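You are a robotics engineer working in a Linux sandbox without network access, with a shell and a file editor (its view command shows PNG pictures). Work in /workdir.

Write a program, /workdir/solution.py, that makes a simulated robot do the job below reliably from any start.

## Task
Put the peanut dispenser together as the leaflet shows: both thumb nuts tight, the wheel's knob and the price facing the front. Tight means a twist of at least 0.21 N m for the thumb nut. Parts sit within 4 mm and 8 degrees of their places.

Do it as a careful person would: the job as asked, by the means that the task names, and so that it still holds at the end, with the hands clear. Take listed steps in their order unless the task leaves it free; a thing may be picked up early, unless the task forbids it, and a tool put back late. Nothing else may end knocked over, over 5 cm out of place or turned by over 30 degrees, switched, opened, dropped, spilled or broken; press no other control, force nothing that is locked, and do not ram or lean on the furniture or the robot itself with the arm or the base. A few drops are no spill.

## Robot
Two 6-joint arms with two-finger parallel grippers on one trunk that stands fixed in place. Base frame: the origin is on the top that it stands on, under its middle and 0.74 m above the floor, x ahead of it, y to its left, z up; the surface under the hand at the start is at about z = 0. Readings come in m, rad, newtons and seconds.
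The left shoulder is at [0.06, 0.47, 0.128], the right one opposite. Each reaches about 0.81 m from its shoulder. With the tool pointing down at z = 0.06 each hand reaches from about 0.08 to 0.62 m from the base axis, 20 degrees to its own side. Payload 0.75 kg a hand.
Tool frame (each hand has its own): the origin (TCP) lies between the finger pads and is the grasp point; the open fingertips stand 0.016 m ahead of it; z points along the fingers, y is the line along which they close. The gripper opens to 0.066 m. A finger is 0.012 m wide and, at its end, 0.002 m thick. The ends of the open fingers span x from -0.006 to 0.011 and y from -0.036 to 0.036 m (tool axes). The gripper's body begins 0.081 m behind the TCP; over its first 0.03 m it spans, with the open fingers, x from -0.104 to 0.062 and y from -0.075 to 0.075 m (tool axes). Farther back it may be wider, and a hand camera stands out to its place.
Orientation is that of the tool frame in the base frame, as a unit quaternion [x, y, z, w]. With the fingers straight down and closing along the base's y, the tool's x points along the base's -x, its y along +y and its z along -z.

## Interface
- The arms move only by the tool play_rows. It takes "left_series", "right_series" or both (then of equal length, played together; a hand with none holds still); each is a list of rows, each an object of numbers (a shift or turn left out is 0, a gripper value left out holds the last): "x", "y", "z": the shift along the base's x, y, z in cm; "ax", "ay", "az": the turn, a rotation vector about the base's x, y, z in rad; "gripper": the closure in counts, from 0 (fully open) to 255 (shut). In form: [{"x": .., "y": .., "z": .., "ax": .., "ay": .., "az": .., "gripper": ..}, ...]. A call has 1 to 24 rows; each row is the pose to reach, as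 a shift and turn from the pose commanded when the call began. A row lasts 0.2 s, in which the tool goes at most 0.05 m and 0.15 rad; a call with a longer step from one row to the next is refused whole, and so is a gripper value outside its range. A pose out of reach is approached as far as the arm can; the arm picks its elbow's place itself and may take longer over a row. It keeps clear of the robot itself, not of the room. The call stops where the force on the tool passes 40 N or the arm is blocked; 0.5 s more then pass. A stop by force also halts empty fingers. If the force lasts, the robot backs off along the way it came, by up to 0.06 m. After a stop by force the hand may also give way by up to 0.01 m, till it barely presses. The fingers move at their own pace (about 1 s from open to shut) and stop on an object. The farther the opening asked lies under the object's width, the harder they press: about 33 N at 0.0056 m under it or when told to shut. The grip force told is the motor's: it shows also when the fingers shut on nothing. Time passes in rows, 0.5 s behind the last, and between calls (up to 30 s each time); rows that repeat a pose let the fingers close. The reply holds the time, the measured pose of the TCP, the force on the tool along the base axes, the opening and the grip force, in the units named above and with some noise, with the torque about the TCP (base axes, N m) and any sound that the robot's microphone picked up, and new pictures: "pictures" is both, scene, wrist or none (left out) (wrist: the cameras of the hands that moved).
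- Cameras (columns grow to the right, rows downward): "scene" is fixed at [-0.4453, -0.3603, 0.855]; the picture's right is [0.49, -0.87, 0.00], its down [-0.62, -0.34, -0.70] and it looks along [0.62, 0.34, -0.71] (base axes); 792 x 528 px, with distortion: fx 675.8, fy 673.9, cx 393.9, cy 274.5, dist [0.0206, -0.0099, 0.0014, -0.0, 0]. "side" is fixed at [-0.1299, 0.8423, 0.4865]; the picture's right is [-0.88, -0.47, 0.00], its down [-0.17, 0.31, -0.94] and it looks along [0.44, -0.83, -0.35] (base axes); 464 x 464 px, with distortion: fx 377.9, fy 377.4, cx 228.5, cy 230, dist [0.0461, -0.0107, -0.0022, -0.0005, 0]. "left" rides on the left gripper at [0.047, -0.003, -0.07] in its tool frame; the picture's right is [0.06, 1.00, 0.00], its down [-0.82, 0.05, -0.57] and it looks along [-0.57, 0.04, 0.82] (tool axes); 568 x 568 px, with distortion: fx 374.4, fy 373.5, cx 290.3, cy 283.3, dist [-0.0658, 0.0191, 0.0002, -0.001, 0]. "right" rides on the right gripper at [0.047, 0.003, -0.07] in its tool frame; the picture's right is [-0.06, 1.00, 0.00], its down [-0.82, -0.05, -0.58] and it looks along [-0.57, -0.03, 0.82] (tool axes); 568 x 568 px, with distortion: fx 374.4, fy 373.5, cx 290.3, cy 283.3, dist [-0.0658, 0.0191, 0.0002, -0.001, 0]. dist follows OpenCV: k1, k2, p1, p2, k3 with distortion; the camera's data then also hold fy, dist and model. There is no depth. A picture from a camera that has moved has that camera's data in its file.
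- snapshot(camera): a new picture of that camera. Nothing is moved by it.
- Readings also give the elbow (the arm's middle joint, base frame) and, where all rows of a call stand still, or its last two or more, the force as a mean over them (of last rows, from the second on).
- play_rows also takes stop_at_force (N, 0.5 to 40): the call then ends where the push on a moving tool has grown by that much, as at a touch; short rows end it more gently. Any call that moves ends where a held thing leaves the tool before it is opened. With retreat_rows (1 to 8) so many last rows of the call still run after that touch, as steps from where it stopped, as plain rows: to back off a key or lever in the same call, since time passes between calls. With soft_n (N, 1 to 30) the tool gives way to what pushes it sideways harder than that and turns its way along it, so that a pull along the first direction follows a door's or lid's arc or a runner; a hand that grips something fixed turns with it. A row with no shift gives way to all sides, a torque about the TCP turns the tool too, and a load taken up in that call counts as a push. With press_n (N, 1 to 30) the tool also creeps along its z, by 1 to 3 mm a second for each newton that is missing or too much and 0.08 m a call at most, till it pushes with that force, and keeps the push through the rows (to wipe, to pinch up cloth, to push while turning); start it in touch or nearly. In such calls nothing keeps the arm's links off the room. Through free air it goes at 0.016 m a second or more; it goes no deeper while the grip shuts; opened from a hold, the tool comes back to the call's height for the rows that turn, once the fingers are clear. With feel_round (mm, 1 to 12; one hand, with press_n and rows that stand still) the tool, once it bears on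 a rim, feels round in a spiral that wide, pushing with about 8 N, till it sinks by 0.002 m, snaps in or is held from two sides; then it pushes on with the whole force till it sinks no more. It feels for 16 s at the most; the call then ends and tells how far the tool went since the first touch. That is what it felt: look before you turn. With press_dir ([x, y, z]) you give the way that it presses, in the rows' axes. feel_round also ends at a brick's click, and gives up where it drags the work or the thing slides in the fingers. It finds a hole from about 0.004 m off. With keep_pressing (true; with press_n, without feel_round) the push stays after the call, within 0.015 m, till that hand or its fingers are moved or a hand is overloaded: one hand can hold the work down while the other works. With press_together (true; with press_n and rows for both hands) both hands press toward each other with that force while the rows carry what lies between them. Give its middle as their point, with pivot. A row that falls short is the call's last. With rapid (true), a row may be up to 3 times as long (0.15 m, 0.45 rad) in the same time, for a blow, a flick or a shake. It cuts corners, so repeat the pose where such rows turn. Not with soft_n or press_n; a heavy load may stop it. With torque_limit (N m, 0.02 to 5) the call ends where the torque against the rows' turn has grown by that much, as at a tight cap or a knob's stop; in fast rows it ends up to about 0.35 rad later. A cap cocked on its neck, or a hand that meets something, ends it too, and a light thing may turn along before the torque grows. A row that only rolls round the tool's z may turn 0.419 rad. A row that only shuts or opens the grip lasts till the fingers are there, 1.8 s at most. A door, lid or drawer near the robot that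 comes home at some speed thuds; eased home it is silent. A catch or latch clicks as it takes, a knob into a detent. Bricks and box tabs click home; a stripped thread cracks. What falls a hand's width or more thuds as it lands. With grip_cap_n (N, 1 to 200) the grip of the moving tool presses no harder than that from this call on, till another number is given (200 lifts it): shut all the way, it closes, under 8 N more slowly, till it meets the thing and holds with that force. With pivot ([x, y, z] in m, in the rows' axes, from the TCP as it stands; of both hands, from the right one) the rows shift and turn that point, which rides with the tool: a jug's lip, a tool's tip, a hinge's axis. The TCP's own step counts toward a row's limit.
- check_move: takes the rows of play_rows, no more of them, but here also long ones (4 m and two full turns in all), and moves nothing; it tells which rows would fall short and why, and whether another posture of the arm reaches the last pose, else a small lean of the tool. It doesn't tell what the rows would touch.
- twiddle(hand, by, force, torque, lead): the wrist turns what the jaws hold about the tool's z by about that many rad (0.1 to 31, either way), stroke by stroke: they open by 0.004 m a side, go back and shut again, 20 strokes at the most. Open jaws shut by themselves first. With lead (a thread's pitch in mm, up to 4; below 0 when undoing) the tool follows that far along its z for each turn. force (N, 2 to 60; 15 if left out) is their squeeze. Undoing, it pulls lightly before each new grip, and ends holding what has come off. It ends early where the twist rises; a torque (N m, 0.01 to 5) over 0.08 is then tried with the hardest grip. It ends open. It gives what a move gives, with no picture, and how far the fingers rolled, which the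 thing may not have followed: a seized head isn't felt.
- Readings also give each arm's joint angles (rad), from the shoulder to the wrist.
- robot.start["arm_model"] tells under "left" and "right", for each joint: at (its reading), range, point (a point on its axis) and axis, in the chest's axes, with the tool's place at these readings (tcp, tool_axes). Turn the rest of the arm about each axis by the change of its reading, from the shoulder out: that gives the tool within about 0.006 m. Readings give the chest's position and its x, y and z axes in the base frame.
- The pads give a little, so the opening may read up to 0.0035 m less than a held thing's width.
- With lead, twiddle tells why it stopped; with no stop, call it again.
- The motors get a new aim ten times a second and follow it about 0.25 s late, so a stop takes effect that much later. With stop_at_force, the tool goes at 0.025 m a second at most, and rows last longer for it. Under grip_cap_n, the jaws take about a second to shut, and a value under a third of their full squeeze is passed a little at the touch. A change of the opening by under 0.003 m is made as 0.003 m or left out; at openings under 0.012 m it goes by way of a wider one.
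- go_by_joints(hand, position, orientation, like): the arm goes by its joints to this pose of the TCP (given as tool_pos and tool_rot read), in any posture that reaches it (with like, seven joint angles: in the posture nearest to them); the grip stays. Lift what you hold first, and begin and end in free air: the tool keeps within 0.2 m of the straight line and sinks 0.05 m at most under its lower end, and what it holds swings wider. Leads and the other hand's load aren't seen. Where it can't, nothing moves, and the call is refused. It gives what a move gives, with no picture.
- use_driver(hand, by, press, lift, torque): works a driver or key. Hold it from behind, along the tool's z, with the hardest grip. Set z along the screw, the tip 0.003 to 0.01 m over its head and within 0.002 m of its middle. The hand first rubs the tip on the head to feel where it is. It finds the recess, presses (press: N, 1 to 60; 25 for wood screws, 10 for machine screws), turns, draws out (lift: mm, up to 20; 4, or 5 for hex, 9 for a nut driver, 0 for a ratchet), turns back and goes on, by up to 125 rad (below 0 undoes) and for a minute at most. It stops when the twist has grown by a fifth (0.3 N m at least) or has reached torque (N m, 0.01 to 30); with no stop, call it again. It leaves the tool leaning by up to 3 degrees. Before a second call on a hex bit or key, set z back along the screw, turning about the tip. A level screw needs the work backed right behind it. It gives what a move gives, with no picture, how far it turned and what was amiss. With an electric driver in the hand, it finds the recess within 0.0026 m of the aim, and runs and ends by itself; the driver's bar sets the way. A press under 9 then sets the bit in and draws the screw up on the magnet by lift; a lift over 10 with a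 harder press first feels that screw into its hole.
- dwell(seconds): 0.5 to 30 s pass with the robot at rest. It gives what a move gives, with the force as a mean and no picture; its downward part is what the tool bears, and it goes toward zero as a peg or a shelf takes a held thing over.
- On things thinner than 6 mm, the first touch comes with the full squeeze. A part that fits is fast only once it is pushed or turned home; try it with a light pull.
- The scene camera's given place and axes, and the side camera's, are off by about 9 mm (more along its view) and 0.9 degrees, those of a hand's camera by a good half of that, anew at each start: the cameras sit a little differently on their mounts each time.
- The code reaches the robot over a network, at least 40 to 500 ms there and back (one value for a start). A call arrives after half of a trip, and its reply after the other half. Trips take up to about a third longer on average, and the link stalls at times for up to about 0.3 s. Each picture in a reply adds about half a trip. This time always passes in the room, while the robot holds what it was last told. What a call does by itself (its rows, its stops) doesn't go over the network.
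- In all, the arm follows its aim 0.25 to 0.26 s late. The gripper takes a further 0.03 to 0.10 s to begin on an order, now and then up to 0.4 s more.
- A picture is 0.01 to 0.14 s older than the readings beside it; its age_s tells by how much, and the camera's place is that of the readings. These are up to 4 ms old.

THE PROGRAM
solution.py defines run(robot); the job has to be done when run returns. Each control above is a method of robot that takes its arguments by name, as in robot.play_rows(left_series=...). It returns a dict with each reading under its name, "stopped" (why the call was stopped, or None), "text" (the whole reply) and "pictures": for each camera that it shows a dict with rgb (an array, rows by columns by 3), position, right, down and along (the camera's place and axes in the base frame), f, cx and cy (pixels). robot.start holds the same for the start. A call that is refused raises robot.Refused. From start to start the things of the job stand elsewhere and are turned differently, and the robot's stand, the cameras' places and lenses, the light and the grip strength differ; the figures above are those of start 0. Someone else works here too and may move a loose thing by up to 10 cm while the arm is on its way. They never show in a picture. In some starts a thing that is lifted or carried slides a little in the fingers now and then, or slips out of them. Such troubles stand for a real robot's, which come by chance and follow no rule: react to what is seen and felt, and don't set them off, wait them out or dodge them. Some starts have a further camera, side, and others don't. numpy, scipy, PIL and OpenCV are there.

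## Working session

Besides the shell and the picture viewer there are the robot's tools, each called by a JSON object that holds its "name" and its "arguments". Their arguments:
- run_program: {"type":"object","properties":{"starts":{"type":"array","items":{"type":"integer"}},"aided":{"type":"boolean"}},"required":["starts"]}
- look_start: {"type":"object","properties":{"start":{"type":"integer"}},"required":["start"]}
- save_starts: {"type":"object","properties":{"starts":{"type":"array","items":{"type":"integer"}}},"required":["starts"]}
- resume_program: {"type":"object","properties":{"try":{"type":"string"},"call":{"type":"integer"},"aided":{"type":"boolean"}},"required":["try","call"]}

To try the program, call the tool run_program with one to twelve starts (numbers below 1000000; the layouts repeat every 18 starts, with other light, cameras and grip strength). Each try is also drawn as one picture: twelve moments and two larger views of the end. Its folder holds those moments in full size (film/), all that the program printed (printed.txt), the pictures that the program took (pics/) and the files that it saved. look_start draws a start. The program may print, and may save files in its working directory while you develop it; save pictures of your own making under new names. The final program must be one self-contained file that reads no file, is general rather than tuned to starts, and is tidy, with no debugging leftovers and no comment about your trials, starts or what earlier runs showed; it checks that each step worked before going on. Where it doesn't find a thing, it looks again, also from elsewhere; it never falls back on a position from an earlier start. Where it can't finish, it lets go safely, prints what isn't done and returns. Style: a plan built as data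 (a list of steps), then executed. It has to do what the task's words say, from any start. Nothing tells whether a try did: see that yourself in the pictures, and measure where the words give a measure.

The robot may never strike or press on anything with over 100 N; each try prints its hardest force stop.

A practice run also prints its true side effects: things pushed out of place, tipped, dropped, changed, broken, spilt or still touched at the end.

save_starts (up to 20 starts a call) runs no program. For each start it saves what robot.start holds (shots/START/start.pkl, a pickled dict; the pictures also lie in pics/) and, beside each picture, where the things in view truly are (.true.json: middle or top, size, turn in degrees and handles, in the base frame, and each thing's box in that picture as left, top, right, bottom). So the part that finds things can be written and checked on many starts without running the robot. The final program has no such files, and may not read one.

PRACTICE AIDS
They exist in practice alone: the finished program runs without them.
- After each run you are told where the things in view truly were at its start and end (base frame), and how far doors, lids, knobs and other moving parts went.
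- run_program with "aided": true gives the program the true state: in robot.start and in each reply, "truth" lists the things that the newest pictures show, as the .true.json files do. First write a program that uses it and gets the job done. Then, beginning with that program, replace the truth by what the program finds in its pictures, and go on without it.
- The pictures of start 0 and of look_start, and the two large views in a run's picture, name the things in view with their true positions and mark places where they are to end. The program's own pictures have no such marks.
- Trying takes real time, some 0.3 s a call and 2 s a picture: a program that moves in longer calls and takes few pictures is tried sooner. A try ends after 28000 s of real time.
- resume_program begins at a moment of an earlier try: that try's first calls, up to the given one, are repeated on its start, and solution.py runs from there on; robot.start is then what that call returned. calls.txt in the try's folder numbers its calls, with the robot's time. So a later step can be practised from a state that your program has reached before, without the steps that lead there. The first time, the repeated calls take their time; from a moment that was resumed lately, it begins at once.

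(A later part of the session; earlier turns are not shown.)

```bash
cd /workdir && cat src/80_job.py
```

```text
# ---------------------------------------------------------------- the job

OVERVIEWS = {"left": [(110, 210), (290, 210), (460, 210), (290, 0)],
             "right": [(110, 0), (290, 0), (460, -20), (440, -220), (110, -210), (320, -420)]}
FURTHER_OVERVIEWS = {"left": [(250, 400), (460, 0), (110, 0)], "right": [(290, -210), (110, -420), (480, -440)]}
FOOT_VIEWS = [(25, -75), (45, 0), (25, 75), (0, 165), (5, 0)]
CHECK_VIEWS = [(50, 30), (25, 60), (45, -30)]
INVENTORY = ["board", "bridge", "plate", "case", "leaflet", "lid", "housing", "dish", "spout", "hopper", "wheel",
             "cup", "nut", "nut"]
SEEN, FOUND = 0.32, 0.45
PITCH, ROLL_FRICTION = 1.25, 0.06
PATIENCE = 6


class Gate:
    """An opening on a part's way down: where it may be, given the offsets from the aim at which the part stuck."""

    OFFSETS = box(np.linspace(-2.5, 2.5, 21), np.linspace(-2.5, 2.5, 21), [0])

    def __init__(self, height, play):
        self.height, self.play = height, play
        self.odds = np.exp(-norm(self.OFFSETS, axis=1) / 0.45)

    def chance(self, offset, blur):
        return (0.5 + 0.5 * np.tanh((self.play - abs(self.OFFSETS - offset)[:, :2]) / blur)).prod(1)

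    def missed(self, aimed, reached):
        self.odds *= (1 - 0.35 * self.chance(aimed, 0.5)) * (1 - 0.85 * self.chance(reached, 0.3))

    def best_offset(self):
        return max(self.OFFSETS, key=lambda offset: self.odds @ self.chance(offset, 0.5))


def screw(arm, point):
    """Rolls the gripped nut on by most of a turn, pressing it down lightly. Gives the twist reached if it met a stop."""
    sink = SHOULDER / arm.radius(point)
    arm.play([arm.taut(arm.joints, SHOULDER) + sink * 1.5])
    try:
        for end in (-0.2, HIGHEST[5] - 0.5):
            arm.play([arm.aim + ROLL * (end - arm.aim[5]) + sink * PITCH / 2], torque_limit=0.15)
        return 0.0
    except Stop as stop:
        if "torque" not in str(stop):
            raise
    arm.play([arm.taut(arm.joints) + ROLL * 0.02])
    torques = [0.0]
    while len(torques) < 11 and np.mean(torques[-2:]) < 0.33:
        arm.play([arm.aim + ROLL * 0.04], rest=2)
        torques.append(abs(arm.reply[arm.side + "_ft_torque"][2]) - ROLL_FRICTION)
    dbg("   twists", np.array(torques))  #dev
    return max(np.convolve(torques, [0.5, 0.5]))


class Job:
    """The assembly. Parts are `loose`, in a hand, or `built` in; a step is `done` once its check has passed."""

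    def __init__(self, robot):
        self.arms = [Arm(robot, side) for side in ("left", "right")]
        self.bench = Bench(self.arms)
        self.mishaps = (Trouble, robot.Refused)
        self.foot = None
        self.loose, self.built, self.done = [], {}, set()
        self.last_seen = {}

    @property
    def pending(self):
        return [step for step in PLAN if step.name not in self.done]

    def others(self, *things):
        return [thing for thing in self.bench.things if thing not in things and thing.kind != "arm's berth"]

    # Getting to know the bench

    def overviews(self, spots, ceiling=HIGH):
        return [picture for arm in self.arms for x, y in spots[arm.side]
                for picture in self.bench.view(arm, (x, y, 0), 440, ceiling=ceiling)]

    def find_foot(self, pictures):
        """Starts the calibration from the overviews, in which each arm is still some degrees off."""
        calibration = None
        for arm in self.arms:
            own = [picture for picture in pictures if picture.arm is arm]
            for picture in sorted(own, key=lambda p: -(colours(p)["green"] & (p.blocked == 0)).sum()):
                find = search("foot", [picture], [], leeway=UNCALIBRATED)
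                if find.score > 0.5:
                    calibration = calibration or Calibration(self.arms, Thing("foot", find.frame))
                    seen = sight(picture, SHAPES["foot"], find.frame, spread(*UNCALIBRATED))
                    if calibration.add(picture, inv(picture.frame) @ seen.frame):
                        break
            else:
                return None
            for other in best_views(own, SHAPES["foot"], calibration.foot.frame):
                if other is not picture:
                    calibration.add(other)
        return calibration

    def calibrate(self):
        """Finds the foot and calibrates both arms on it. Gives the overviews, or nothing if the foot was lost."""
        pictures, calibration = [], None
        for spots in (OVERVIEWS, FURTHER_OVERVIEWS):
            if calibration is None:
                pictures += self.overviews(spots)
                calibration = self.find_foot(pictures)
        if calibration is None:
            return []
        self.foot = self.built["foot"] = calibration.foot
        leaflet = search("leaflet", pictures, self.others())
        nearby = [self.foot, Thing("leaflet", leaflet.frame)] if leaflet.score > FOUND else [self.foot]
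        self.bench.things += nearby
        distance, ceiling = (250, LOW) if leaflet.score > FOUND else (400, HIGH)
        seen = [calibration.add(picture) for arm in self.arms[::-1] for angles in FOOT_VIEWS
                for picture in self.bench.view(arm, self.foot.frame[:3, 3] + 20 * UP, distance, *angles, ceiling)]
        dbg("foot", self.foot.frame[:2, 3], heading(self.foot.frame) / DEG, sum(seen), "errors", calibration.state)  #dev
        self.bench.things = [thing for thing in self.bench.things if thing not in nearby]
        return pictures if sum(seen) >= 0.7 * len(seen) else []

    def spot(self, kind, pictures, fallen=False):
        """The best place for a thing of this kind: where such things are kept, or wherever it may have `fallen`."""
        known = [thing for thing in self.others() if thing.kind != "board" or kind not in ON_THE_BOARD]
        find = search_fallen(kind, pictures, known) if fallen else search(kind, pictures, known, rests(kind)[0])
        dbg("found", kind, find.score, None if find.frame is None else np.r_[find.frame[:3, 3], heading(find.frame) / DEG, lean(find.frame) / DEG], find.evidence)  #dev
        return find

    def add(self, kind, frame, pictures):
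        thing = Thing(kind, frame)
        self.bench.things.append(thing)
        if kind in HOLDS:
            self.loose.append(thing)
        if kind == "plate":
            self.face_price_forward(thing, pictures)

    def survey(self):
        """Calibrates the arms and finds everything on the table."""
        for arm in self.arms:
            arm.play([np.r_[arm.joints[0], PARKED[1:]], PARKED], 0.8, closure=0)
            arm.anchor(PARKED)
        pictures = self.calibrate() or self.calibrate() or self.calibrate()
        if not pictures:
            raise Trouble("the dispenser's foot is not to be seen")
        self.bench.things.append(self.foot)
        missing = list(INVENTORY)
        for spots in (None, FURTHER_OVERVIEWS):
            if spots and missing:
                pictures += self.overviews(spots)
            for kind in list(missing):
                find = self.spot(kind, pictures)
                if find.score > FOUND:
                    self.add(kind, find.frame, pictures)
                    missing.remove(kind)
        if not {"board", "bridge"} & set(missing):
            self.orient_board()

    def orient_board(self):
        """The drying board looks much the same from either side; its rests are on the side where the bridge lies."""
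        board, bridge = (next(thing for thing in self.bench.things if thing.kind == kind) for kind in ("board", "bridge"))
        if (inv(board.frame) @ bridge.frame)[1, 3] > 0:
            board.frame = board.frame @ flat(yaw=np.pi)

    @staticmethod
    def face_price_forward(plate, pictures):
        """Turns the plate's model so that its -y face is the printed one."""
        contrast = {-1: [], 1: []}
        for picture, side in product(pictures, BOTH):
            to_camera = inv(picture.frame) @ plate.frame
            eye = inv(to_camera)[:3, 3]
            pixels = picture.project(apply(to_camera, box(np.arange(-22, 23), [3 * side], np.arange(14, 36))))
            if side * eye[1] > 0.3 * norm(eye) and picture.shows(pixels).all():
                greens = picture.rgb[(*pixels.round().astype(int).T[::-1], 1)]
                contrast[side].append(np.percentile(greens, 8) / np.percentile(greens, 80))
        dbg("plate", contrast)  #dev
        front, back = (np.median(contrast[side] or 0.75) for side in BOTH)
        if back < front:
            plate.frame = plate.frame @ flat(yaw=np.pi)

    # Keeping track

    def seat(self, step):
        """Where the step's part belongs, given where its host stands."""
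        host_seat = next((flat(*other.seat) for other in PLAN if other.name == step.host), pose())
        return self.built[step.host].frame @ inv(host_seat) @ flat(*step.seat)

    def track(self, picture, spot, doubted=()):
        """Follows the dispenser, which slides easily, and trims the arm to agree with the picture at the spot.

        The `doubted` things only count as hiding what is behind them.
        """
        foot, trimmed = self.foot.frame, not np.array_equal(picture.arm.trim, pose())
        group = Group([(thing.shape, inv(foot) @ thing.frame) for thing in self.built.values() if thing not in doubted])
        drift = spread(*((0.4, 0.1) if trimmed else (1.2, 0.3)), inv(foot) @ pose(spot))
        doubts = [drift + spread((shift, shift, 0), (0, 0, degrees)) for shift, degrees in ((0.6, 0.2), (5, 2), (14, 6))]
        seen = sight_widely(picture, group, foot, doubts, [*doubted, *self.loose], enough=0.6)
        change = seen.frame @ inv(foot)
        dbg("   track", seen.score, seen.count, mmdeg(pose(-spot) @ change @ pose(spot)))  #dev
        if seen.count < 100:
            return
        if seen.score < SEEN:
            raise Astray("the dispenser is not where it was")
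        slide = flat(*apply(change, spot)[:2], 0, heading(change)) @ flat(*-spot[:2])
        self.shift(slide)
        picture.arm.trim = rigid(slide @ inv(change) @ picture.arm.trim)

    def shift(self, slide):
        for thing in self.built.values():
            thing.frame = slide @ thing.frame

    def watch(self, arm, thing):
        """Brings a loose thing's pose up to date from where the hand is."""
        picture, upright = arm.look(), pose(axes=thing.frame[:3, :3].T)
        doubts = [spread((shift, shift, 1.5), (0.5, 0.5, shift), upright) for shift in (3, 10)]
        seen = sight_widely(picture, thing.shape, thing.frame, doubts, self.others(thing))
        note("take", picture, [(thing.kind, seen.frame)], seen.score, mmdeg(inv(thing.frame) @ seen.frame))  #dev
        if seen.score < SEEN:
            self.lose(thing)
            raise Trouble(f"the {thing.kind} is not where it was")
        thing.frame = seen.frame

    def watch_load(self, picture):
        """Brings the held part's pose in the fingers up to date. Tells whether it was seen."""
        arm, load = picture.arm, picture.arm.load
        pinch, swivel = inv(load.frame) @ pose(PINCH), 0.3 if arm.hold.edge_on else 10
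        doubts = [spread((1.5, 0.4, 1.5), min(0.6, swivel), pinch), spread((5, 0.4, 5), (0.6, swivel, 0.6), pinch)]
        for swing in (0, -3 * swivel, 3 * swivel):
            guess = arm.tool() @ pose(PINCH) @ turn(y=swing * DEG) @ pose(-PINCH) @ arm.grasped
            seen = sight_widely(picture, load.shape, guess, doubts)
            dbg("   in hand", seen.score, seen.count, mmdeg(pose(-PINCH) @ inv(arm.tool()) @ seen.frame @ inv(load.frame) @ pose(PINCH)))  #dev
            if seen.score > SEEN + abs(swing) / 400:
                load.frame = rigid(inv(arm.tool()) @ seen.frame)
                slip = untwist(inv(arm.grasped) @ load.frame)
                if norm(slip[:3]) > 2 or norm(slip[3:]) > 1.5 * DEG:
                    arm.grasped = load.frame
                return True
        return False

    def lose(self, thing):
        for things in (self.bench.things, self.loose):
            if thing in things:
                things.remove(thing)
        self.last_seen[thing.kind] = thing.frame[:3, 3] * (1, 1, 0)

    def views_round(self, spot, distance, slant):
        arm = min(self.arms, key=lambda arm: norm(arm.shoulder - spot))
        return [picture for side in (0, 90, -90) for picture in self.bench.view(arm, spot, distance, slant, side)]

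    def seek(self, kind):
        """Looks for a part that has gone, first round its last place and then all over the table."""
        pictures = self.views_round(self.last_seen.get(kind, self.foot.frame[:3, 3]), 380, 5)
        for spots, needed in ((None, FOUND + 0.1), (OVERVIEWS, FOUND + 0.05), (FURTHER_OVERVIEWS, FOUND)):
            pictures += self.overviews(spots, LOW) if spots else []
            find = self.spot(kind, pictures, fallen=True)
            if find.score > FOUND - 0.1:
                pictures += self.views_round(apply(find.frame, SHAPES[kind].middle), 270, 30)
                find = self.spot(kind, pictures, fallen=True)
            if find.score > needed:
                return self.add(kind, find.frame, pictures)
        raise Trouble(f"the {kind} is not to be seen")

    def seek_dispenser(self):
        """Finds the dispenser again after it has been moved."""
        known = self.others(*self.built.values())
        find = search("foot", self.overviews(OVERVIEWS), known)
        if find.score < FOUND:
            raise Astray("the dispenser is not to be seen")
        self.shift(find.frame @ inv(self.foot.frame))

    # Taking and leaving

    def fetch(self, step):
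        """Takes the step's part so that it can go to its seat. Gives the arm, and its trim at the seat if known.

        If need be, a part that is in the way is moved first, or this one is righted or put down on its way.
        """
        for legs_left in range(6, -1, -1):
            if not any(thing.kind == step.kind for thing in self.loose):
                self.seek(step.kind)
            options = [option for thing in self.loose if thing.kind == step.kind
                       for option in self.bench.moves(thing, step, self.seat(step), legs_left > 0)]
            cost, thing, pick, place, stopover = min(options, key=lambda option: option[0])
            if cost == np.inf:
                thing, pick, place, stopover = self.bench.way_to(thing, self.loose)
            dbg("FETCH", step.name, thing.kind, pick.arm.side, "tilt", pick.tilt, [float(round(o[0], 2)) for o in options], None if stopover is None else stopover[:2, 3])  #dev
            trim = self.rehearse(step, place) if step.blind and stopover is None else pose()
            self.take(thing, pick, place)
            if stopover is None:
                return pick.arm, trim
            self.set_down(pick.arm, stopover)
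        raise Trouble(f"no arm can take the {step.kind} to its place")

    def rehearse(self, step, grasp):
        """Sights the seat with the empty hand, from the very pose in which it will bring the part."""
        self.bench.travel(grasp.arm, grasp.arm.joints_for(raised(self.seat(step) @ grasp.grip, step.depth + 8)))
< truncated lines 291-319 >
... if not arm.holds(grasp.hold.width):
            raise Trouble(f"the fingers missed the {thing.kind}")
        arm.hold, arm.grasped = grasp.hold, twist(offset) @ inv(wanted.grip)
        arm.load, arm.origin = Thing(thing.kind, arm.grasped), arm.tool() @ arm.grasped
        self.bench.withdraw(arm, (12, 45))

    def release(self, arm):
        """Opens the fingers a little, and gives the part that they have let go."""
        arm.relax()
        thing = carried(arm)
        arm.grip(arm.hold.width + PARTING)
        arm.load = None
        self.bench.things.append(thing)
        return thing

    def draw_off(self, arm):
        self.bench.withdraw(arm)
        self.bench.widen(arm)

    def set_down(self, arm, frame):
        self.bench.travel(arm, arm.joints_for(raised(frame @ inv(arm.load.frame), 35)))
        self.watch_load(arm.look())
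        goal, point = frame @ inv(arm.load.frame), arm.load.frame[:3, 3]
        arm.poise(raised(goal, 6), point, 2, 3, tries=4)
        arm.lower(raised(goal, -3), point)
        thing = self.release(arm)
        thing.frame = frame
        self.loose.append(thing)
        self.draw_off(arm)
        self.watch(arm, thing)

    def clear_hands(self):
        """After a mishap: notes what has slipped out, lifts the hands clear and puts down what they still hold."""
        for arm in self.arms:
            if not arm.parked:
                arm.relax()
            if arm.load and not arm.holds(arm.hold.width):
                self.note_drop(carried(arm))
                arm.load = None
            if not arm.load:
                self.bench.widen(arm)
            if self.bench.room(arm, [arm.tool()], arm.opening, arm.load)[0] < 15:
                self.bench.withdraw(arm, (10, 25, 45))
            if arm.load:
                self.set_down(arm, self.bench.resting_place(arm))

    def note_drop(self, thing):
        """A part that slipped out over its seat may have fallen into it, which the next review will tell."""
        step = self.pending[0]
        if step.kind == thing.kind and norm((thing.frame - self.seat(step))[:2, 3]) < 25:
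            thing.frame = raised(self.seat(step), step.perch)
            self.bench.things.append(thing)
            self.built[step.name] = thing
        else:
            self.lose(thing)

    # Putting in

    def watch_seat(self, picture, step, screens=()):
        """Brings the dispenser's pose up to date, and that of the part which has the step's seat."""
        self.track(picture, self.seat(step)[:3, 3] + step.gates[-1][0] * UP, screens)
        host = self.built[step.host]
        if host is not self.foot and not (step.blind and screens):
            doubts = [spread((shift, shift, 0.1), (0.05, 0.05, 0.4)) for shift in ((0.5,) if screens else (0.5, 2))]
            seen = sight_widely(picture, host.shape, host.frame, doubts, self.others(host) + list(screens))
            dbg("   host", seen.score, seen.count, mmdeg(inv(host.frame) @ seen.frame))  #dev
            if seen.score > 0.55 and seen.count > 100:
                host.frame = host.frame @ level(inv(host.frame) @ seen.frame)
        note("aim", picture, [(t.kind, t.frame) for t in list(screens) + list(self.built.values())[::-1]])  #dev

    def aim(self, arm, step):
        """Looks at the held part and the dispenser. Gives the seat, and the part's origin in the tool frame."""
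        picture = arm.look()
        if not self.watch_load(picture):
            raise Trouble(f"the {step.kind} is not to be seen in the fingers")
        self.watch_seat(picture, step, [carried(arm)])
        dbg("   at", mmdeg(inv(self.seat(step)) @ arm.tool() @ arm.load.frame))  #dev
        tips, rest = self.bench.clearance(arm, self.seat(step) @ inv(arm.load.frame), arm.opening)
        if tips < -2 or rest < 0:
            raise Trouble(f"the {step.kind} has shifted too far in the fingers")
        return self.seat(step), arm.load.frame[:3, 3]

    def insert(self, step, arm, trim):
        """Lowers the held part through the step's gates. Where it lands on a rim, it is lifted and tried again.

        On the last stretch it is steered toward the dispenser's axis, so that the parts' play does not add up.
        """
        def goal(height, offset=(0, 0, 0)):
            return seat @ pose(offset) @ flat(z=height) @ inv(arm.load.frame)

        seat, span = self.seat(step), max(20, arm.load.shape.high[0])
        gates = [Gate(*gate) for gate in step.gates]
        self.bench.travel(arm, arm.joints_for(goal(step.depth + 25)))
        arm.trim = trim
        seat, point = self.aim(arm, step)
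        arm.poise(goal(step.depth + 2), point, 0.8, 4, span)
        lift = 4.5
        for _ in range(24):
            gate, offset = gates[0], gates[0].best_offset()
            seat, point = self.aim(arm, step)
            arm.poise(goal(gate.height, offset), point, min(0.8, gate.play / 2), lift, span, tries=14)
            left = arm.lower(goal(gate.height - 3.5, offset), point, swing=True, leeway=gate.play + 0.8)
            reached = apply(inv(seat) @ arm.tool(), point)
            dbg("ATTEMPT", step.name, offset[:2], reached, left, "q2", arm.joints[2])  #dev
            if left < 1.5 and len(gates) > 1:
                gates.pop(0)
                arm.lower(goal(gates[0].height + 4), point)
                continue
            if left < 1.5:
                centred = apply(inv(seat) @ self.foot.frame, step.seat).clip(-gate.play, gate.play) * (1, 1, 0)
                left = arm.lower(goal(-6 if step.blind else step.perch - 0.7, centred), point)
                if step.blind and left < 1:
                    raise Trouble(f"nothing bears the {step.kind} where its seat should be")
                seat, point = self.aim(arm, step)
                if misfit(carried(arm), seat)[1] < step.perch + 2.8:
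                    return
            gate.missed(offset, reached)
            lift = 4.5 + np.clip(reached[2] - gate.height, 0, 3)
        raise Trouble(f"the {step.kind} does not go in")

    # Screwing

    def tighten(self, step):
        """Screws the nut down, a turn at a time, till the wrist's motor tells that it is tight.

        The twist has to pass the mark by a good margin, which shrinks if the fingers keep slipping short of it.
        """
        def over(arm, height):
            q = arm.joints_for(flat(*nut.frame[:3, 3] + (10 + height) * UP) @ DOWN @ pose(-point))
            return np.r_[q[:5], LOWEST[5] + 0.05]

        def centre():
            self.watch_nut(arm, step)
            goal = arm.tool(over(arm, 0))
            arm.poise(goal, point, 0.6, 0, 5)
            return norm(apply(arm.tool() - goal, point) * (1, 1, 0.6)) < 3

        nut, point, width = self.built[step.name], PINCH * UP, HOLDS["nut"][0].width
        arm = max(self.arms, key=lambda arm: over(arm, 0)[2])
        self.bench.travel(arm, over(arm, 30))
        arm.grip(width + PARTING)
        centre()
        twists = []
        for _ in range(28):
            if not centre():
                dbg("OFF CENTRE")  #dev
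                continue
            gap = (nut.frame - self.seat(step))[2, 3]
            arm.grip(0)
            if not arm.holds(width):
                raise Trouble("the fingers missed the nut")
            torque = screw(arm, point)
            dbg("STROKE", gap, torque, arm.opening, arm.joints[5], apply(arm.tool(), point) - nut.frame[:3, 3], "q2", arm.joints[2])  #dev
            arm.relax()
            arm.grip(width + PARTING)
            twists += [torque] if torque and gap < PITCH + 1 else []
            if twists and max(twists) > step.torque + max(0.03, 0.11 - 0.015 * len(twists)):
                nut.frame = raised(nut.frame, -gap)
                return self.draw_off(arm)
            self.bench.withdraw(arm, [3])
            arm.play([np.r_[arm.aim[:5], LOWEST[5] + 0.05]], rest=1)
        raise Trouble("the nut does not get tight")

    def watch_nut(self, arm, step):
        picture, nut = arm.look(), self.built[step.name]
        self.track(picture, nut.frame[:3, 3], [nut])
        seen = sight_widely(picture, nut.shape, nut.frame, [spread(1, 0.3), spread(4, 0.3)], self.others(nut))
        note("stroke", picture, [("nut", seen.frame)] + [(t.kind, t.frame) for t in self.built.values() if t is not nut], seen.score, seen.frame[:3, 3] - self.seat(step)[:3, 3])  #dev
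        if seen.score < SEEN:
            raise Trouble("the nut does not show on its stud")
        nut.frame = flat(*seen.frame[:3, 3])

    # Checking

    def views_of(self, things):
        """Pictures of these things from round the dispenser's front, each taken only when it is asked for."""
        cloud = np.concatenate([thing.cloud for thing in things])
        spot, distance = (cloud.min(0) + cloud.max(0)) / 2, 240 + 0.55 * np.ptp(cloud[:, 2])
        for (slant, side), arm in product(CHECK_VIEWS, self.arms):
            yield from self.bench.view(arm, spot, distance, slant, side * np.sign(arm.shoulder[1]))

    def sight_in_seat(self, picture, step):
        """Fits the step's part near its seat. Gives the fit, and whether that shows the part sitting right."""
        thing, seat = self.built[step.name], self.seat(step)
        perch = np.clip((thing.frame - seat)[2, 3], 0, step.perch)
        doubts = [spread((1, 1, 1.5 + perch), 0.7), spread(3, 3), spread(6, 7)]
        seen = sight_widely(picture, thing.shape, raised(seat, perch), doubts, self.others(thing), enough=0.65)
        aside, high = misfit(Thing(thing.kind, seen.frame), seat)
        note("placed", picture, [(thing.kind, seen.frame)], seen.score, seen.count, aside, high, mmdeg(inv(seat) @ seen.frame))  #dev
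        return seen, seen.score > SEEN and aside < 3.6 and -3 < high < (step.depth - 1.5 if step.torque else 2.5)

    def inspect(self, steps, spot, pictures):
        """Goes through the pictures till each step's part has mostly shown in its seat.

        A part that shows elsewhere counts as loose again, and one that does not show where it should as lost.
        """
        doubted, votes, sightings = list(steps), Counter(), {step: [] for step in steps}
        for picture in pictures:
            self.track(picture, spot, [self.built[step.name] for step in doubted])
            for step in list(doubted):
                seen, right = self.sight_in_seat(picture, step)
                if seen.count > 50 and seen.score > SEEN:
                    votes[step] += 1 if right else -1
                if seen.count > 50 and not right:
                    sightings[step].append(seen)
                if votes[step] > 0:
                    self.settle(step, seen.frame)
                    doubted.remove(step)
            if not doubted:
                return
        amiss = [step for step in doubted if sightings[step] or step.name not in self.done]
        for step in amiss:
            self.take_out(step, max(sightings[step], key=lambda seen: seen.score, default=None))
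        if amiss:
            raise Trouble("not in its seat: the " + ", the ".join(step.name for step in amiss))

    def settle(self, step, frame):
        """Notes where a newly placed part sits. Its top shows best, and what is neither nut nor wheel stands upright."""
        if step.name not in self.done:
            thing, seat = self.built[step.name], self.seat(step)
            upright = seat @ level(inv(seat) @ frame @ flat(z=thing.shape.high[2]))
            thing.frame = frame if step.kind in ("nut", "wheel") else upright

    def take_out(self, step, seen):
        """Counts a part as loose where it was seen, or else as lost. A nut that sits too low is upside down."""
        thing = self.built.pop(step.name)
        self.done.discard(step.name)
        if seen and seen.score > SEEN:
            inverted = step.torque and (seen.frame - self.seat(step))[2, 3] < -3
            thing.frame = seen.frame @ flat(z=20) @ DOWN if inverted else seen.frame
            self.loose.append(thing)
        else:
            self.lose(thing)

    def held_fast(self, step):
        """Whether the step is done and its part cannot come out: it is screwed on, or another one stands over it."""
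        thing = self.built[step.name]
        low, high = thing.cloud.min(0), thing.cloud.max(0)
        spots = [other.frame[:3, 3] for other in self.others(thing)
                 if other.kind in HOLDS and other.cloud[:, 2].max() > high[2]]
        return step.name in self.done and (step.torque or any((spot == spot.clip(low, high))[:2].all() for spot in spots))

    def review(self):
        """Looks the dispenser over. If a part is amiss, the next review turns to the one below it."""
        steps = [step for step in PLAN if step.name in self.built and not self.held_fast(step)]
        try:
            self.inspect(steps, self.foot.frame[:3, 3] + 50 * UP, self.views_of(self.built.values()))
        except Astray:
            self.seek_dispenser()
            raise

    # The steps

    def do(self, step):
        if step.name not in self.built:
            arm, trim = self.fetch(step)
            self.insert(step, arm, trim)
            thing = self.built[step.name] = self.release(arm)
            self.draw_off(arm)
            self.inspect([step], self.seat(step)[:3, 3], chain([arm.look()], self.views_of([thing])))
        if step.torque:
            self.tighten(step)
        self.done.add(step.name)

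    def assemble(self):
        """Works through the plan. After a mishap, and at the end, the hands are cleared and the work is reviewed."""
        setbacks, shaken = Counter(), False
        while True:
            task = self.pending[0].text if self.pending else "look the work over"
            try:
                if shaken or not self.pending:
                    self.clear_hands()
                    self.review()
                    shaken = False
                if not self.pending:
                    return
                checkpoint(self)  #dev
                self.do(self.pending[0])
            except self.mishaps as mishap:
                print(f"While trying to {task}: {mishap}.")
                dbg("TROUBLE", mishap)  #dev
                shaken, setbacks[task] = True, setbacks[task] + 1
                if setbacks[task] >= PATIENCE:
                    raise

    def leave(self):
        """Puts down whatever is still held and takes the arms out of the way."""
        for _ in range(3):
            try:
                self.clear_hands()
                for arm in self.arms:
                    self.bench.park(arm)
                return
            except self.mishaps as mishap:
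                print(f"While leaving: {mishap}.")


def run(robot):
    job = Job(robot)
    try:
        job.survey()
        job.assemble()
        print("The dispenser is put together.")
    except job.mishaps as mishap:
        print(f"Giving up: {mishap}.")
    job.leave()
    for step in job.pending:
        print(f"Not done: {step.text}.")
```

```bash
cd /workdir && cat src/40_arm.py
```

```text
# ---------------------------------------------------------------- the arms

UPPER_ARM, ELBOW_BEND, FOREARM, HAND = np.hypot(300, 60), np.arctan2(60, 300), 300.0, 199.7
REACH = UPPER_ARM + FOREARM - 9
LOWEST = np.array([-2.9, -1.5, 0.45, -1.5, 0.3, -2.98])
HIGHEST = np.array([2.9, 1.17, 2.85, 1.5, 2.13, 2.98])
DOWN = pose(axes=np.diag([-1.0, 1, -1]))
OPEN = 66.0
PINCH = np.array([2.5, 0, 10])
PARKED = np.array([0, -0.5, 1.75, 0, 1.8, 0])
SHOULDER, ROLL = np.eye(6)[[1, 5]]
DROOP = np.array([0, 0.0027, 0.0023, 0.011, 0.004, 0])
FRICTION, FRICTION_BY_LOAD = np.array([0.0023, 0.0005, 0.006, 0.0025, 0.0035, 0.004]), 0.002 * SHOULDER
TIPS, FINGERS = 16, 24
CALIBRATION_SIGMA = np.r_[np.full(6, 1.7 * DEG), np.array([0.1, 0.2, 0.6, 0.6]) * DEG, [0.8] * 3, [0.4 * DEG] * 3]


def hand_spheres(opening):
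    """Spheres (x, y, z, radius) in the tool frame that cover the hand: its TIPS, the rest of its FINGERS, its body."""
    finger = [(0, 1.5, 14, 2), (6, 1.5, 14, 2), (-1, 3, 8, 3.5), (7, 3, 8, 3.5), (-3, 5.5, 0, 5.5), (8, 5.5, 0, 5.5),
              (-5, 8.5, -12, 8), (11, 8.5, -12, 8), (-9, 13, -30, 12), (14, 13, -30, 12),
              (-13, 18, -53, 16), (18, 18, -53, 16)]
    spheres = [(x, s * (y + opening / 2), z, r) for x, y, z, r in finger for s in BOTH]
    spheres += [(x, y, -96, 18) for x in (-13, 13) for y in range(-66, 67, 22)]
    spheres += [(50, 0, -78, 18), (-55, 0, -130, 25)] + [(-82, y, -128, 29) for y in (-8, 8)]
    return np.array(spheres + [(0, 0, z, 40) for z in (-125, -160, -200)], float)


class Arm:
    """One arm: its kinematics, its errors as learnt from pictures, and its moves.

    Joint angles are those of the motors. `tool` and `joints_for` go between them and the true pose,
    by the `errors` of the joints and by a `trim` that holds only where the hand is at work.
    """

    def __init__(self, robot, side):
        self.robot, self.side = robot, side
        start = robot.start
        self.shoulder = (np.array(start["arm_model"][side]["point"][1]) + start["chest position"]) * 1000
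        self.errors, self.trim = np.zeros(len(CALIBRATION_SIGMA)), pose()
        self.read(start)
        self.aim, self.anchored = self.joints.copy(), False
        self.drag = np.zeros((2, 6))
        self.stated_mount = inv(self.forward(self.joints)) @ Picture(start["pictures"][side], self).stated
        self.mount = None
        self.load = self.hold = self.grasped = self.origin = None

    def read(self, reply):
        self.reply = reply
        self.opening = reply[self.side + "_width"] * 1000
        axes = Rotation.from_quat(reply[self.side + "_tool_rot"]).as_matrix()
        self.joints = self.inverse(pose(np.array(reply[self.side + "_tool_pos"]) * 1000, axes))

    @property
    def parked(self):
        return abs(self.joints - PARKED).max() < 0.08

    # Kinematics

    def links(self, q):
        """Poses of the upper arm, the forearm at the elbow, the wrist and the tool."""
        upper = pose(self.shoulder, rot((0, 0, q[0])) @ rot((0, q[1], 0)))
        fore = upper @ pose((60, 0, 300), rot((0, q[2], 0)))
        wrist = fore @ pose((0, 0, FOREARM), rot((0, 0, q[3])) @ rot((0, q[4], 0)))
        return upper, fore, wrist, wrist @ flat(z=HAND, yaw=q[5])

    def forward(self, q):
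        return self.links(q)[3]

    def inverse(self, frame):
        wrist = frame[:3, 3] - frame[:3, 2] * HAND - self.shoulder
        span = np.clip(norm(wrist), 50, UPPER_ARM + FOREARM - 0.01)
        waist, slope = np.arctan2(wrist[1], wrist[0]), np.arctan2(norm(wrist[:2]), wrist[2])
        upper = slope - np.arccos((UPPER_ARM ** 2 + span ** 2 - FOREARM ** 2) / (2 * UPPER_ARM * span)) - ELBOW_BEND
        fore = slope + np.arccos((FOREARM ** 2 + span ** 2 - UPPER_ARM ** 2) / (2 * FOREARM * span))
        rest = (rot((0, 0, waist)) @ rot((0, fore, 0))).T @ frame[:3, :3]
        return np.array([waist, upper, fore - upper, np.arctan2(rest[1, 2], rest[0, 2]), lean(rest),
                         np.arctan2(rest[2, 1], -rest[2, 0])])

    @staticmethod
    def burden(q):
        """The torques of gravity on the joints, in N m."""
        pitch = q[1] + q[2]
        elbow = 3.4 * np.sin(pitch)
        forearm_roll = -0.63 * np.sin(pitch) * np.sin(q[4]) * np.sin(q[3])
        wrist = 0.63 * (np.sin(pitch) * np.cos(q[4]) * np.cos(q[3]) + np.cos(pitch) * np.sin(q[4]))
        return np.array([0, 6.2 * np.sin(q[1] + ELBOW_BEND) + elbow, elbow, forearm_roll, wrist, 0])

    def bend(self, q, errors):
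        """How far the joints truly stand from their motors: a zero offset, and sag under gravity."""
        return errors[:6] + np.r_[0, errors[6:10], 0] * self.burden(q)

    def taut(self, q, ways=np.zeros(6)):
        """The aim that holds the motors at these angles, each on the point of moving in its way (-1, 0 or 1)."""
        burden = self.burden(q)
        friction = FRICTION + FRICTION_BY_LOAD * burden + np.where(ways > 0, *self.drag)
        return q - DROOP * burden + ways * friction

    def tool(self, q=None, errors=None):
        q = self.joints if q is None else q
        errors = self.errors if errors is None else errors
        return self.trim @ self.forward(q + self.bend(q, errors)) @ twist(errors[10:])

    def joints_for(self, frame):
        q = self.inverse(inv(self.trim) @ frame @ inv(twist(self.errors[10:])))
        return q - self.bend(q, self.errors)

    def ease(self, frame):
        """How far the pose lies within the arm's limits, in rad; below zero it is out of reach."""
        if norm(frame[:3, 3] - frame[:3, 2] * HAND - self.shoulder) > REACH:
            return -1.0
        q = self.joints_for(frame)
        return min((q - LOWEST).min(), (HIGHEST - q).min())

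    def spheres(self, frame, opening):
        """Spheres in the base frame that cover the hand and the forearm at this pose."""
        hand = hand_spheres(min(opening, OPEN))
        hand[:, :3] = apply(frame, hand[:, :3])
        fore = self.links(self.inverse(frame))[1]
        return np.r_[hand, np.c_[apply(fore, box([0], [0], range(0, 300, 45))), np.full(7, 42)]]

    # Moves

    def play(self, aims, pace=1.0, rest=0, closure=None, **options):
        """Commands the joint angles in turn; `pace` is the share of the top speed."""
        path = [self.aim]
        for aim in aims:
            frames = [self.forward(q) for q in np.linspace(path[-1], aim, 7)]
            steps = [untwist(inv(a) @ b) for a, b in zip(frames, frames[1:])]
            count = int(6 * max(max(norm(step[:3]) / 44, norm(step[3:]) / 0.13) for step in steps) / pace) + 1
            path += list(np.linspace(path[-1], aim, count + 1)[1:])
        path = path[1:] + [path[-1]] * rest
        while path:
            batch, path = path[:24], path[24:]
            start, rows = self.forward(self.aim), []
            for end in map(self.forward, batch):
                values = np.r_[(end - start)[:3, 3] / 10, rotvec(end @ inv(start))]
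                rows.append(dict(zip(("x", "y", "z", "ax", "ay", "az"), values.tolist())))
                if closure is not None:
                    rows[-1]["gripper"] = closure
            before = self.joints  #dev
            self.read(self.robot.play_rows(**{self.side + "_series": rows}, **options))
            record(self, before, batch)  #dev
            self.aim = batch[-1].copy()
            if self.reply["stopped"] or "out of reach" in self.reply["text"]:
                self.aim, self.anchored = self.joints.copy(), False
                notes = [line for line in self.reply["text"].splitlines() if "out of reach" in line]
                raise Stop(f"the {self.side} arm stopped: {self.reply['stopped'] or notes[0]}")

    def anchor(self, q):
        """Commands a pose near the present one outright, since rows only count from the last command."""
        frame = self.forward(q)
        self.read(self.robot.go_by_joints(hand=self.side, position=(frame[:3, 3] / 1000).tolist(),
                                          orientation=Rotation.from_matrix(frame[:3, :3]).as_quat().tolist(),
                                          like=self.reply[self.side + "_joint angles"]))
        dbg("anchor", (q - self.joints) * 1000, self.reply["text"].splitlines()[0])  #dev
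        self.aim, self.anchored, self.drag = q.copy(), True, np.zeros((2, 6))

    def sweep(self, q):
        """A long move to the joint angles. Where the arm is held up on the way, it goes back a little."""
        start, self.drag = self.joints, np.zeros((2, 6))
        self.play([self.taut(q, np.sign(q - start) * (abs(q - start) > 0.02))], 0.5 if self.load else 0.8, rest=3)
        if not self.anchored:
            self.anchor(self.taut(q))
        short = norm((self.tool() - self.tool(q))[:3, 3])
        dbg("      sweep", short, (self.joints - q) * 1000)  #dev
        if short > 22:
            self.play([self.taut(self.joints + (start - self.joints) * 0.3)], 0.4, rest=1)
            raise Trouble(f"something holds up the {self.side} arm")

    def relax(self):
        """Takes the push out of all joints."""
        self.play([self.taut(self.joints)], rest=1)

    def grip(self, opening):
        opening = min(opening, OPEN)
        if abs(opening - self.opening) > 1:
            self.play([self.aim], rest=3, closure=int(255 * (1 - opening / OPEN)))

    def holds(self, width):
        """Whether the shut fingers stand as they would on something of this width."""
        return max(0.7, width - 5) < self.opening < width + 2.5

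    def nudge(self, steps, learn=True):
        """Moves each joint by its step, making up for its friction; those without a step are left alone.

        With `learn`, how far a joint then stays behind its aim is added to its `drag` in that way.
        """
        start, ways = self.joints, np.sign(steps)
        taut = np.where(ways, self.taut(start, ways), self.aim)
        self.play([taut, taut + ways * np.maximum(abs(steps), 0.0012)], 0.4, rest=1)
        if learn:
            behind = (self.aim - self.taut(self.joints, ways)) * ways
            stuck = (self.joints - start) * ways < 0.0005
            self.drag = np.clip(self.drag + np.array([ways > 0, ways < 0]) * behind * np.where(stuck, 1, 0.4), -0.008, 0.015)

    def steps_to(self, goal, point, tolerance, span=30, tilt=0.016):
        """The joint steps that take `point` of the tool to where the goal has it, less those too small to matter.

        The wrist sticks and jumps, so it is left alone within `tilt`, and the other joints make up for it.
        A turn about the vertical counts by how far it moves something `span` away.
        """
        def miss(q):
            frame = self.tool(q)
            return np.r_[apply(goal, point) - apply(frame, point), span * rotvec(goal @ inv(frame))[2]]

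        wanted, free = self.joints_for(goal), [0, 1, 2, 5]
        wanted[3:5] = np.where(abs(wanted - self.joints)[3:5] > tilt, wanted[3:5], self.joints[3:5])
        levers = np.array([miss(wanted) - miss(wanted + 1e-4 * unit) for unit in np.eye(6)[free]]).T / 1e-4
        wanted[free] += np.linalg.solve(levers, miss(wanted))
        steps = wanted - self.joints
        sideways = norm(levers - np.outer(levers[:, 1], levers[2] / levers[2, 1]), axis=0)
        self.residue = sideways * steps[free]  #dev
        steps[[0, 2, 5]] *= (sideways * abs(steps[free]) > tolerance)[[0, 2, 3]]
        return steps

    def height(self, point):
        return apply(self.tool(), point)[2]

    def radius(self, point):
        """How far the point sinks for each rad of the shoulder."""
        return norm((apply(self.tool(), point) - self.shoulder)[:2])

    def glide(self, goal, point=np.zeros(3)):
        self.nudge(self.steps_to(goal, point, 0.5))

    def poise(self, goal, point, tolerance, lift, span=30, tries=8):
        """Comes to rest where a swing of the shoulder alone, by `lift` downward, will reach the goal.

        One joint alone moves the hand truly, whereas several together make it wander by a millimetre.
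        If the joints stay far off their aim, the commanded pose has strayed and is set anew.
        """
        for _ in range(tries):
            steps = self.steps_to(goal, point, tolerance, span)
            steps[1] -= lift / self.radius(point)
            above = self.height(point) - apply(goal, point)[2] - lift
            dbg("      poise", self.residue, above, steps * 1000, (self.drag[:, :3] * 1000).ravel().round())  #dev
            if abs(above) < 2 and abs(steps[1]) * self.radius(point) < 2.5:
                steps[1] = 0
            if not steps.any():
                break
            self.nudge(steps)
            if abs(self.aim - self.taut(self.joints))[:3].max() > 0.04:
                self.anchor(self.taut(self.joints))

    def lower(self, goal, point, way=UP, swing=False, stride=3.5, leeway=np.inf):
        """Brings `point` to the goal against the direction `way`, pushing only lightly. Tells how much is left.

        With `swing` the shoulder alone does it, and gives up if the point strays by more than `leeway`.
        The wrist is left alone on the last stretch.
        """
        def rest():
            return apply(self.tool(), point) - apply(goal, point)

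        left, stalls, extra = rest() @ way, 0, 0
        while left > 0.5 and stalls < 5 and extra < 3:
            if swing:
                steps = SHOULDER * min(left, stride) / self.radius(point)
            else:
                steps = self.steps_to(pose(way * max(0, left - stride)) @ goal, point, 0.4, 30, 0.025 if left > 12 else 1)
            if way is UP:
                steps[1] = max(0, steps[1]) + extra * 0.003
            self.nudge(steps, learn=way is not UP)
            before, left = left, rest() @ way
            extra = extra + 1 if before - left < 0.3 * min(before, stride) else 0
            stalls += extra > 0
            dbg("      lower", left, -rest()[:2], steps * 1000, self.reply[self.side + "_contact_force"])  #dev
            if norm(rest()[:2]) > leeway + max(0, left - stride) / 3:
                break
        return left

    def look(self):
        """A new picture of the hand's camera. The first ones also tell where the camera sits on the hand."""
        for _ in range(4):
            picture = Picture(self.robot.snapshot(camera=self.side)["pictures"][self.side], self)
            if self.mount is None:
                found = fit_fingers(picture, inv(self.stated_mount), self.opening)
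                self.mount = inv(found.frame) if found.score > 0.75 else None
            if self.mount is not None:
                for body in Fingers(self.opening).bodies():
                    picture.cover(picture.blocked, apply(inv(self.mount), body))
                return picture
        raise Trouble(f"the {self.side} camera does not show the fingers clearly")
```

```bash
cd /workdir && sed -n 285,325p src/80_job.py; cat src/50_plan.py
```

```text
            self.set_down(pick.arm, stopover)
        raise Trouble(f"no arm can take the {step.kind} to its place")

    def rehearse(self, step, grasp):
        """Sights the seat with the empty hand, from the very pose in which it will bring the part."""
        self.bench.travel(grasp.arm, grasp.arm.joints_for(raised(self.seat(step) @ grasp.grip, step.depth + 8)))
        self.watch_seat(grasp.arm.look(), step)
        return grasp.arm.trim

    def take(self, thing, grasp, wanted):
        """Picks the thing up. A symmetric one then counts as held in the `wanted` grasp, which looks the same."""
        def goal(back=0):
            return pose(way * back) @ thing.frame @ grasp.grip

        arm, way, opening = grasp.arm, approach(thing.frame, grasp.grip), grasp.hold.width + TAKING
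        arm.grip(min(opening, arm.opening))
        self.bench.travel(arm, arm.joints_for(goal(HOVER)))
        arm.grip(opening)
        clear = min(HOVER, ((thing.cloud - apply(goal(), PINCH)) @ way).max() + 9)
        for _ in range(2):
            self.watch(arm, thing)
            if self.bench.clearance(arm, goal(), opening, way, [thing])[1] < 0:
                raise Trouble(f"the {thing.kind} lies too close to something for this grasp")
            arm.poise(goal(clear), PINCH, 0.8, 3)
        if arm.lower(goal(4), PINCH, way, stride=6) > 3:
            raise Trouble(f"the fingers do not get round the {thing.kind}")
        for _ in range(3):
            arm.poise(goal(), PINCH, 0.6, 3, tries=6)
            if arm.lower(goal(), PINCH, swing=True) > -2:
                break
        offset = untwist(inv(arm.tool()) @ goal()) * (1, 0, 1, 0, 1, 0)
        arm.grip(0)
        dbg("gripped", arm.opening, arm.reply[arm.side + "_grip_force"], offset)  #dev
        self.lose(thing)
        if not arm.holds(grasp.hold.width):
            raise Trouble(f"the fingers missed the {thing.kind}")
        arm.hold, arm.grasped = grasp.hold, twist(offset) @ inv(wanted.grip)
        arm.load, arm.origin = Thing(thing.kind, arm.grasped), arm.tool() @ arm.grasped
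        self.bench.withdraw(arm, (12, 45))

    def release(self, arm):
# ---------------------------------------------------------------- the plan

@dataclass(frozen=True)
class Hold:
    """A way to pinch a part: where, across which width, along which headings and with which tilts of the hand.

    The point turns with the heading. A part that the camera sees `edge_on` does not show whether it has swivelled.
    """
    point: tuple
    width: float
    headings: tuple = (0, 180)
    tilts: tuple = (0, -10, 10, -20, 20, -30, 30, -40, 40, -50, 50)
    cost: float = 0.0
    edge_on: bool = False


ALL_ROUND, SQUARE, ACROSS = tuple(range(0, 360, 30)), (0, 90, 180, 270), (90, 270)
HOLDS = {
    "dish": [Hold((0, 0, 12), 58)],
    "cup": [Hold((0, 0, 30), 45, ALL_ROUND)],
    "bridge": [Hold((0, 0, 5), 60), Hold((0, 0, 7.2), 60, tilts=(0,), cost=1)],
    "nut": [Hold((0, 0, 11), 30, ALL_ROUND, (0, -10, 10, -20, 20))],
    "spout": [Hold((0, 0, 36), 56, SQUARE)],
    "housing": [Hold((0, 0, 34), 56, ACROSS), Hold((0, 0, 23), 56, cost=0.3)],
    "wheel": [Hold((-43.2, 0, 17.2), 28.6, (90,)), Hold((43.2, 0, 17.2), 28.6, (270,))],
    "hopper": [Hold((0, 0, 88), 56)],
    "lid": [Hold((0, 0, 27), 22.8, ALL_ROUND)],
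    "plate": [Hold((0, 0, 32), 6, tilts=(20, 30, 40, 50), edge_on=True), Hold((0, 0, 32), 6, cost=0.5, edge_on=True)],
}
ASLANT = (-55, -45, -35, 35, 45, 55)
ANY_TILT = ASLANT + (-145, -135, -125, -90, 90, 125, 135, 145, 180)
RIGHTING_HOLDS = {
    "dish": [Hold((0, 0, 9), 58, tilts=ANY_TILT)],
    "cup": [Hold((0, 0, 24), 44, ALL_ROUND, ANY_TILT)],
    "nut": [Hold((0, 0, z), 30, ALL_ROUND, ANY_TILT) for z in (6, 10)],
    "spout": [Hold((0, 0, 32), 56, SQUARE, ANY_TILT)],
    "housing": [Hold((0, 0, 23), 56, SQUARE, ANY_TILT)],
    "hopper": [Hold((0, 0, 80), 56, tilts=ANY_TILT), Hold((0, 0, 5), 56, ACROSS, (-90, 90), cost=1)]
    + [Hold((0, y, 100), 3, ACROSS, ASLANT) for y in (-58.5, 58.5)],
}
TIPPED = {"dish": [(0, 90), (0, 180)], "cup": [(0, 88), (0, 180)], "nut": [(0, 90), (0, 180)],
          "spout": [(0, 66), (0, 90), (0, 180)], "housing": [(90, 0), (0, 90), (0, 180)],
          "hopper": [(90, 0), (0, 54), (0, 90), (0, 180)], "plate": [(90, 0)]}
SYMMETRY = {"case": 2, "dish": 2, "cup": 12, "bridge": 2, "nut": 12, "spout": 4, "housing": 2, "hopper": 2, "lid": 2}
ON_THE_BOARD = {"bridge": 18, "plate": 9}


@dataclass(eq=False)
class Step:
    """One step of the leaflet. `seat` is the part's place in the frame of the foot, whose front is -y.

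    On its way down into its `host` the part passes `gates`: each is a height over the seat, and the
    play that is left to either side from there on. In a `blind` step the held part hides the
    dispenser from the hand's camera.
    """
    text: str
    name: str
    seat: tuple
    host: str
    gates: list
    torque: float = 0.0
    blind: bool = False

    @property
    def kind(self):
        return self.name.split()[-1]

    @property
    def depth(self):
        return self.gates[0][0]

    @property
    def perch(self):
        """How far over its seat the part rests once it is let go: a nut stays on top of its thread."""
        return 7 if self.torque else 0


PLAN = [
    Step("set the dish between the foot's brackets", "dish", (0, 10, 14), "foot", [(4.5, 0.8)]),
    Step("stand the cup in the dish", "cup", (0, 10, 18), "dish", [(13, 1.2), (3.5, 1.2)]),
    Step("lay the bridge on the posts", "bridge", (0, 10, 88), "foot", [(18.5, 0.8), (7.2, 0.7)]),
    Step("tighten the left thumb nut", "left nut", (-70, 10, 96), "foot", [(12, 0.8)], torque=0.21),
    Step("tighten the right thumb nut", "right nut", (70, 10, 96), "foot", [(12, 0.8)], torque=0.21),
    Step("hang the spout in the bridge", "spout", (0, 10, 70), "bridge", [(26, 4), (4, 1.5)]),
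    Step("set the housing in the spout", "housing", (0, 10, 104), "spout", [(8, 0.8)]),
    Step("lay the wheel in the notches, knob to the front", "wheel", (0, 10, 120.8), "housing", [(35, 2), (19, 1)]),
    Step("set the hopper in the housing", "hopper", (0, 10, 146), "housing", [(8, 0.8)], blind=True),
    Step("put the lid on the hopper", "lid", (0, 10, 246), "hopper", [(8, 0.8)], blind=True),
    Step("stand the price plate in its slot, price to the front", "plate", (-62, -54, 17), "foot", [(8, 0.8)]),
]
```

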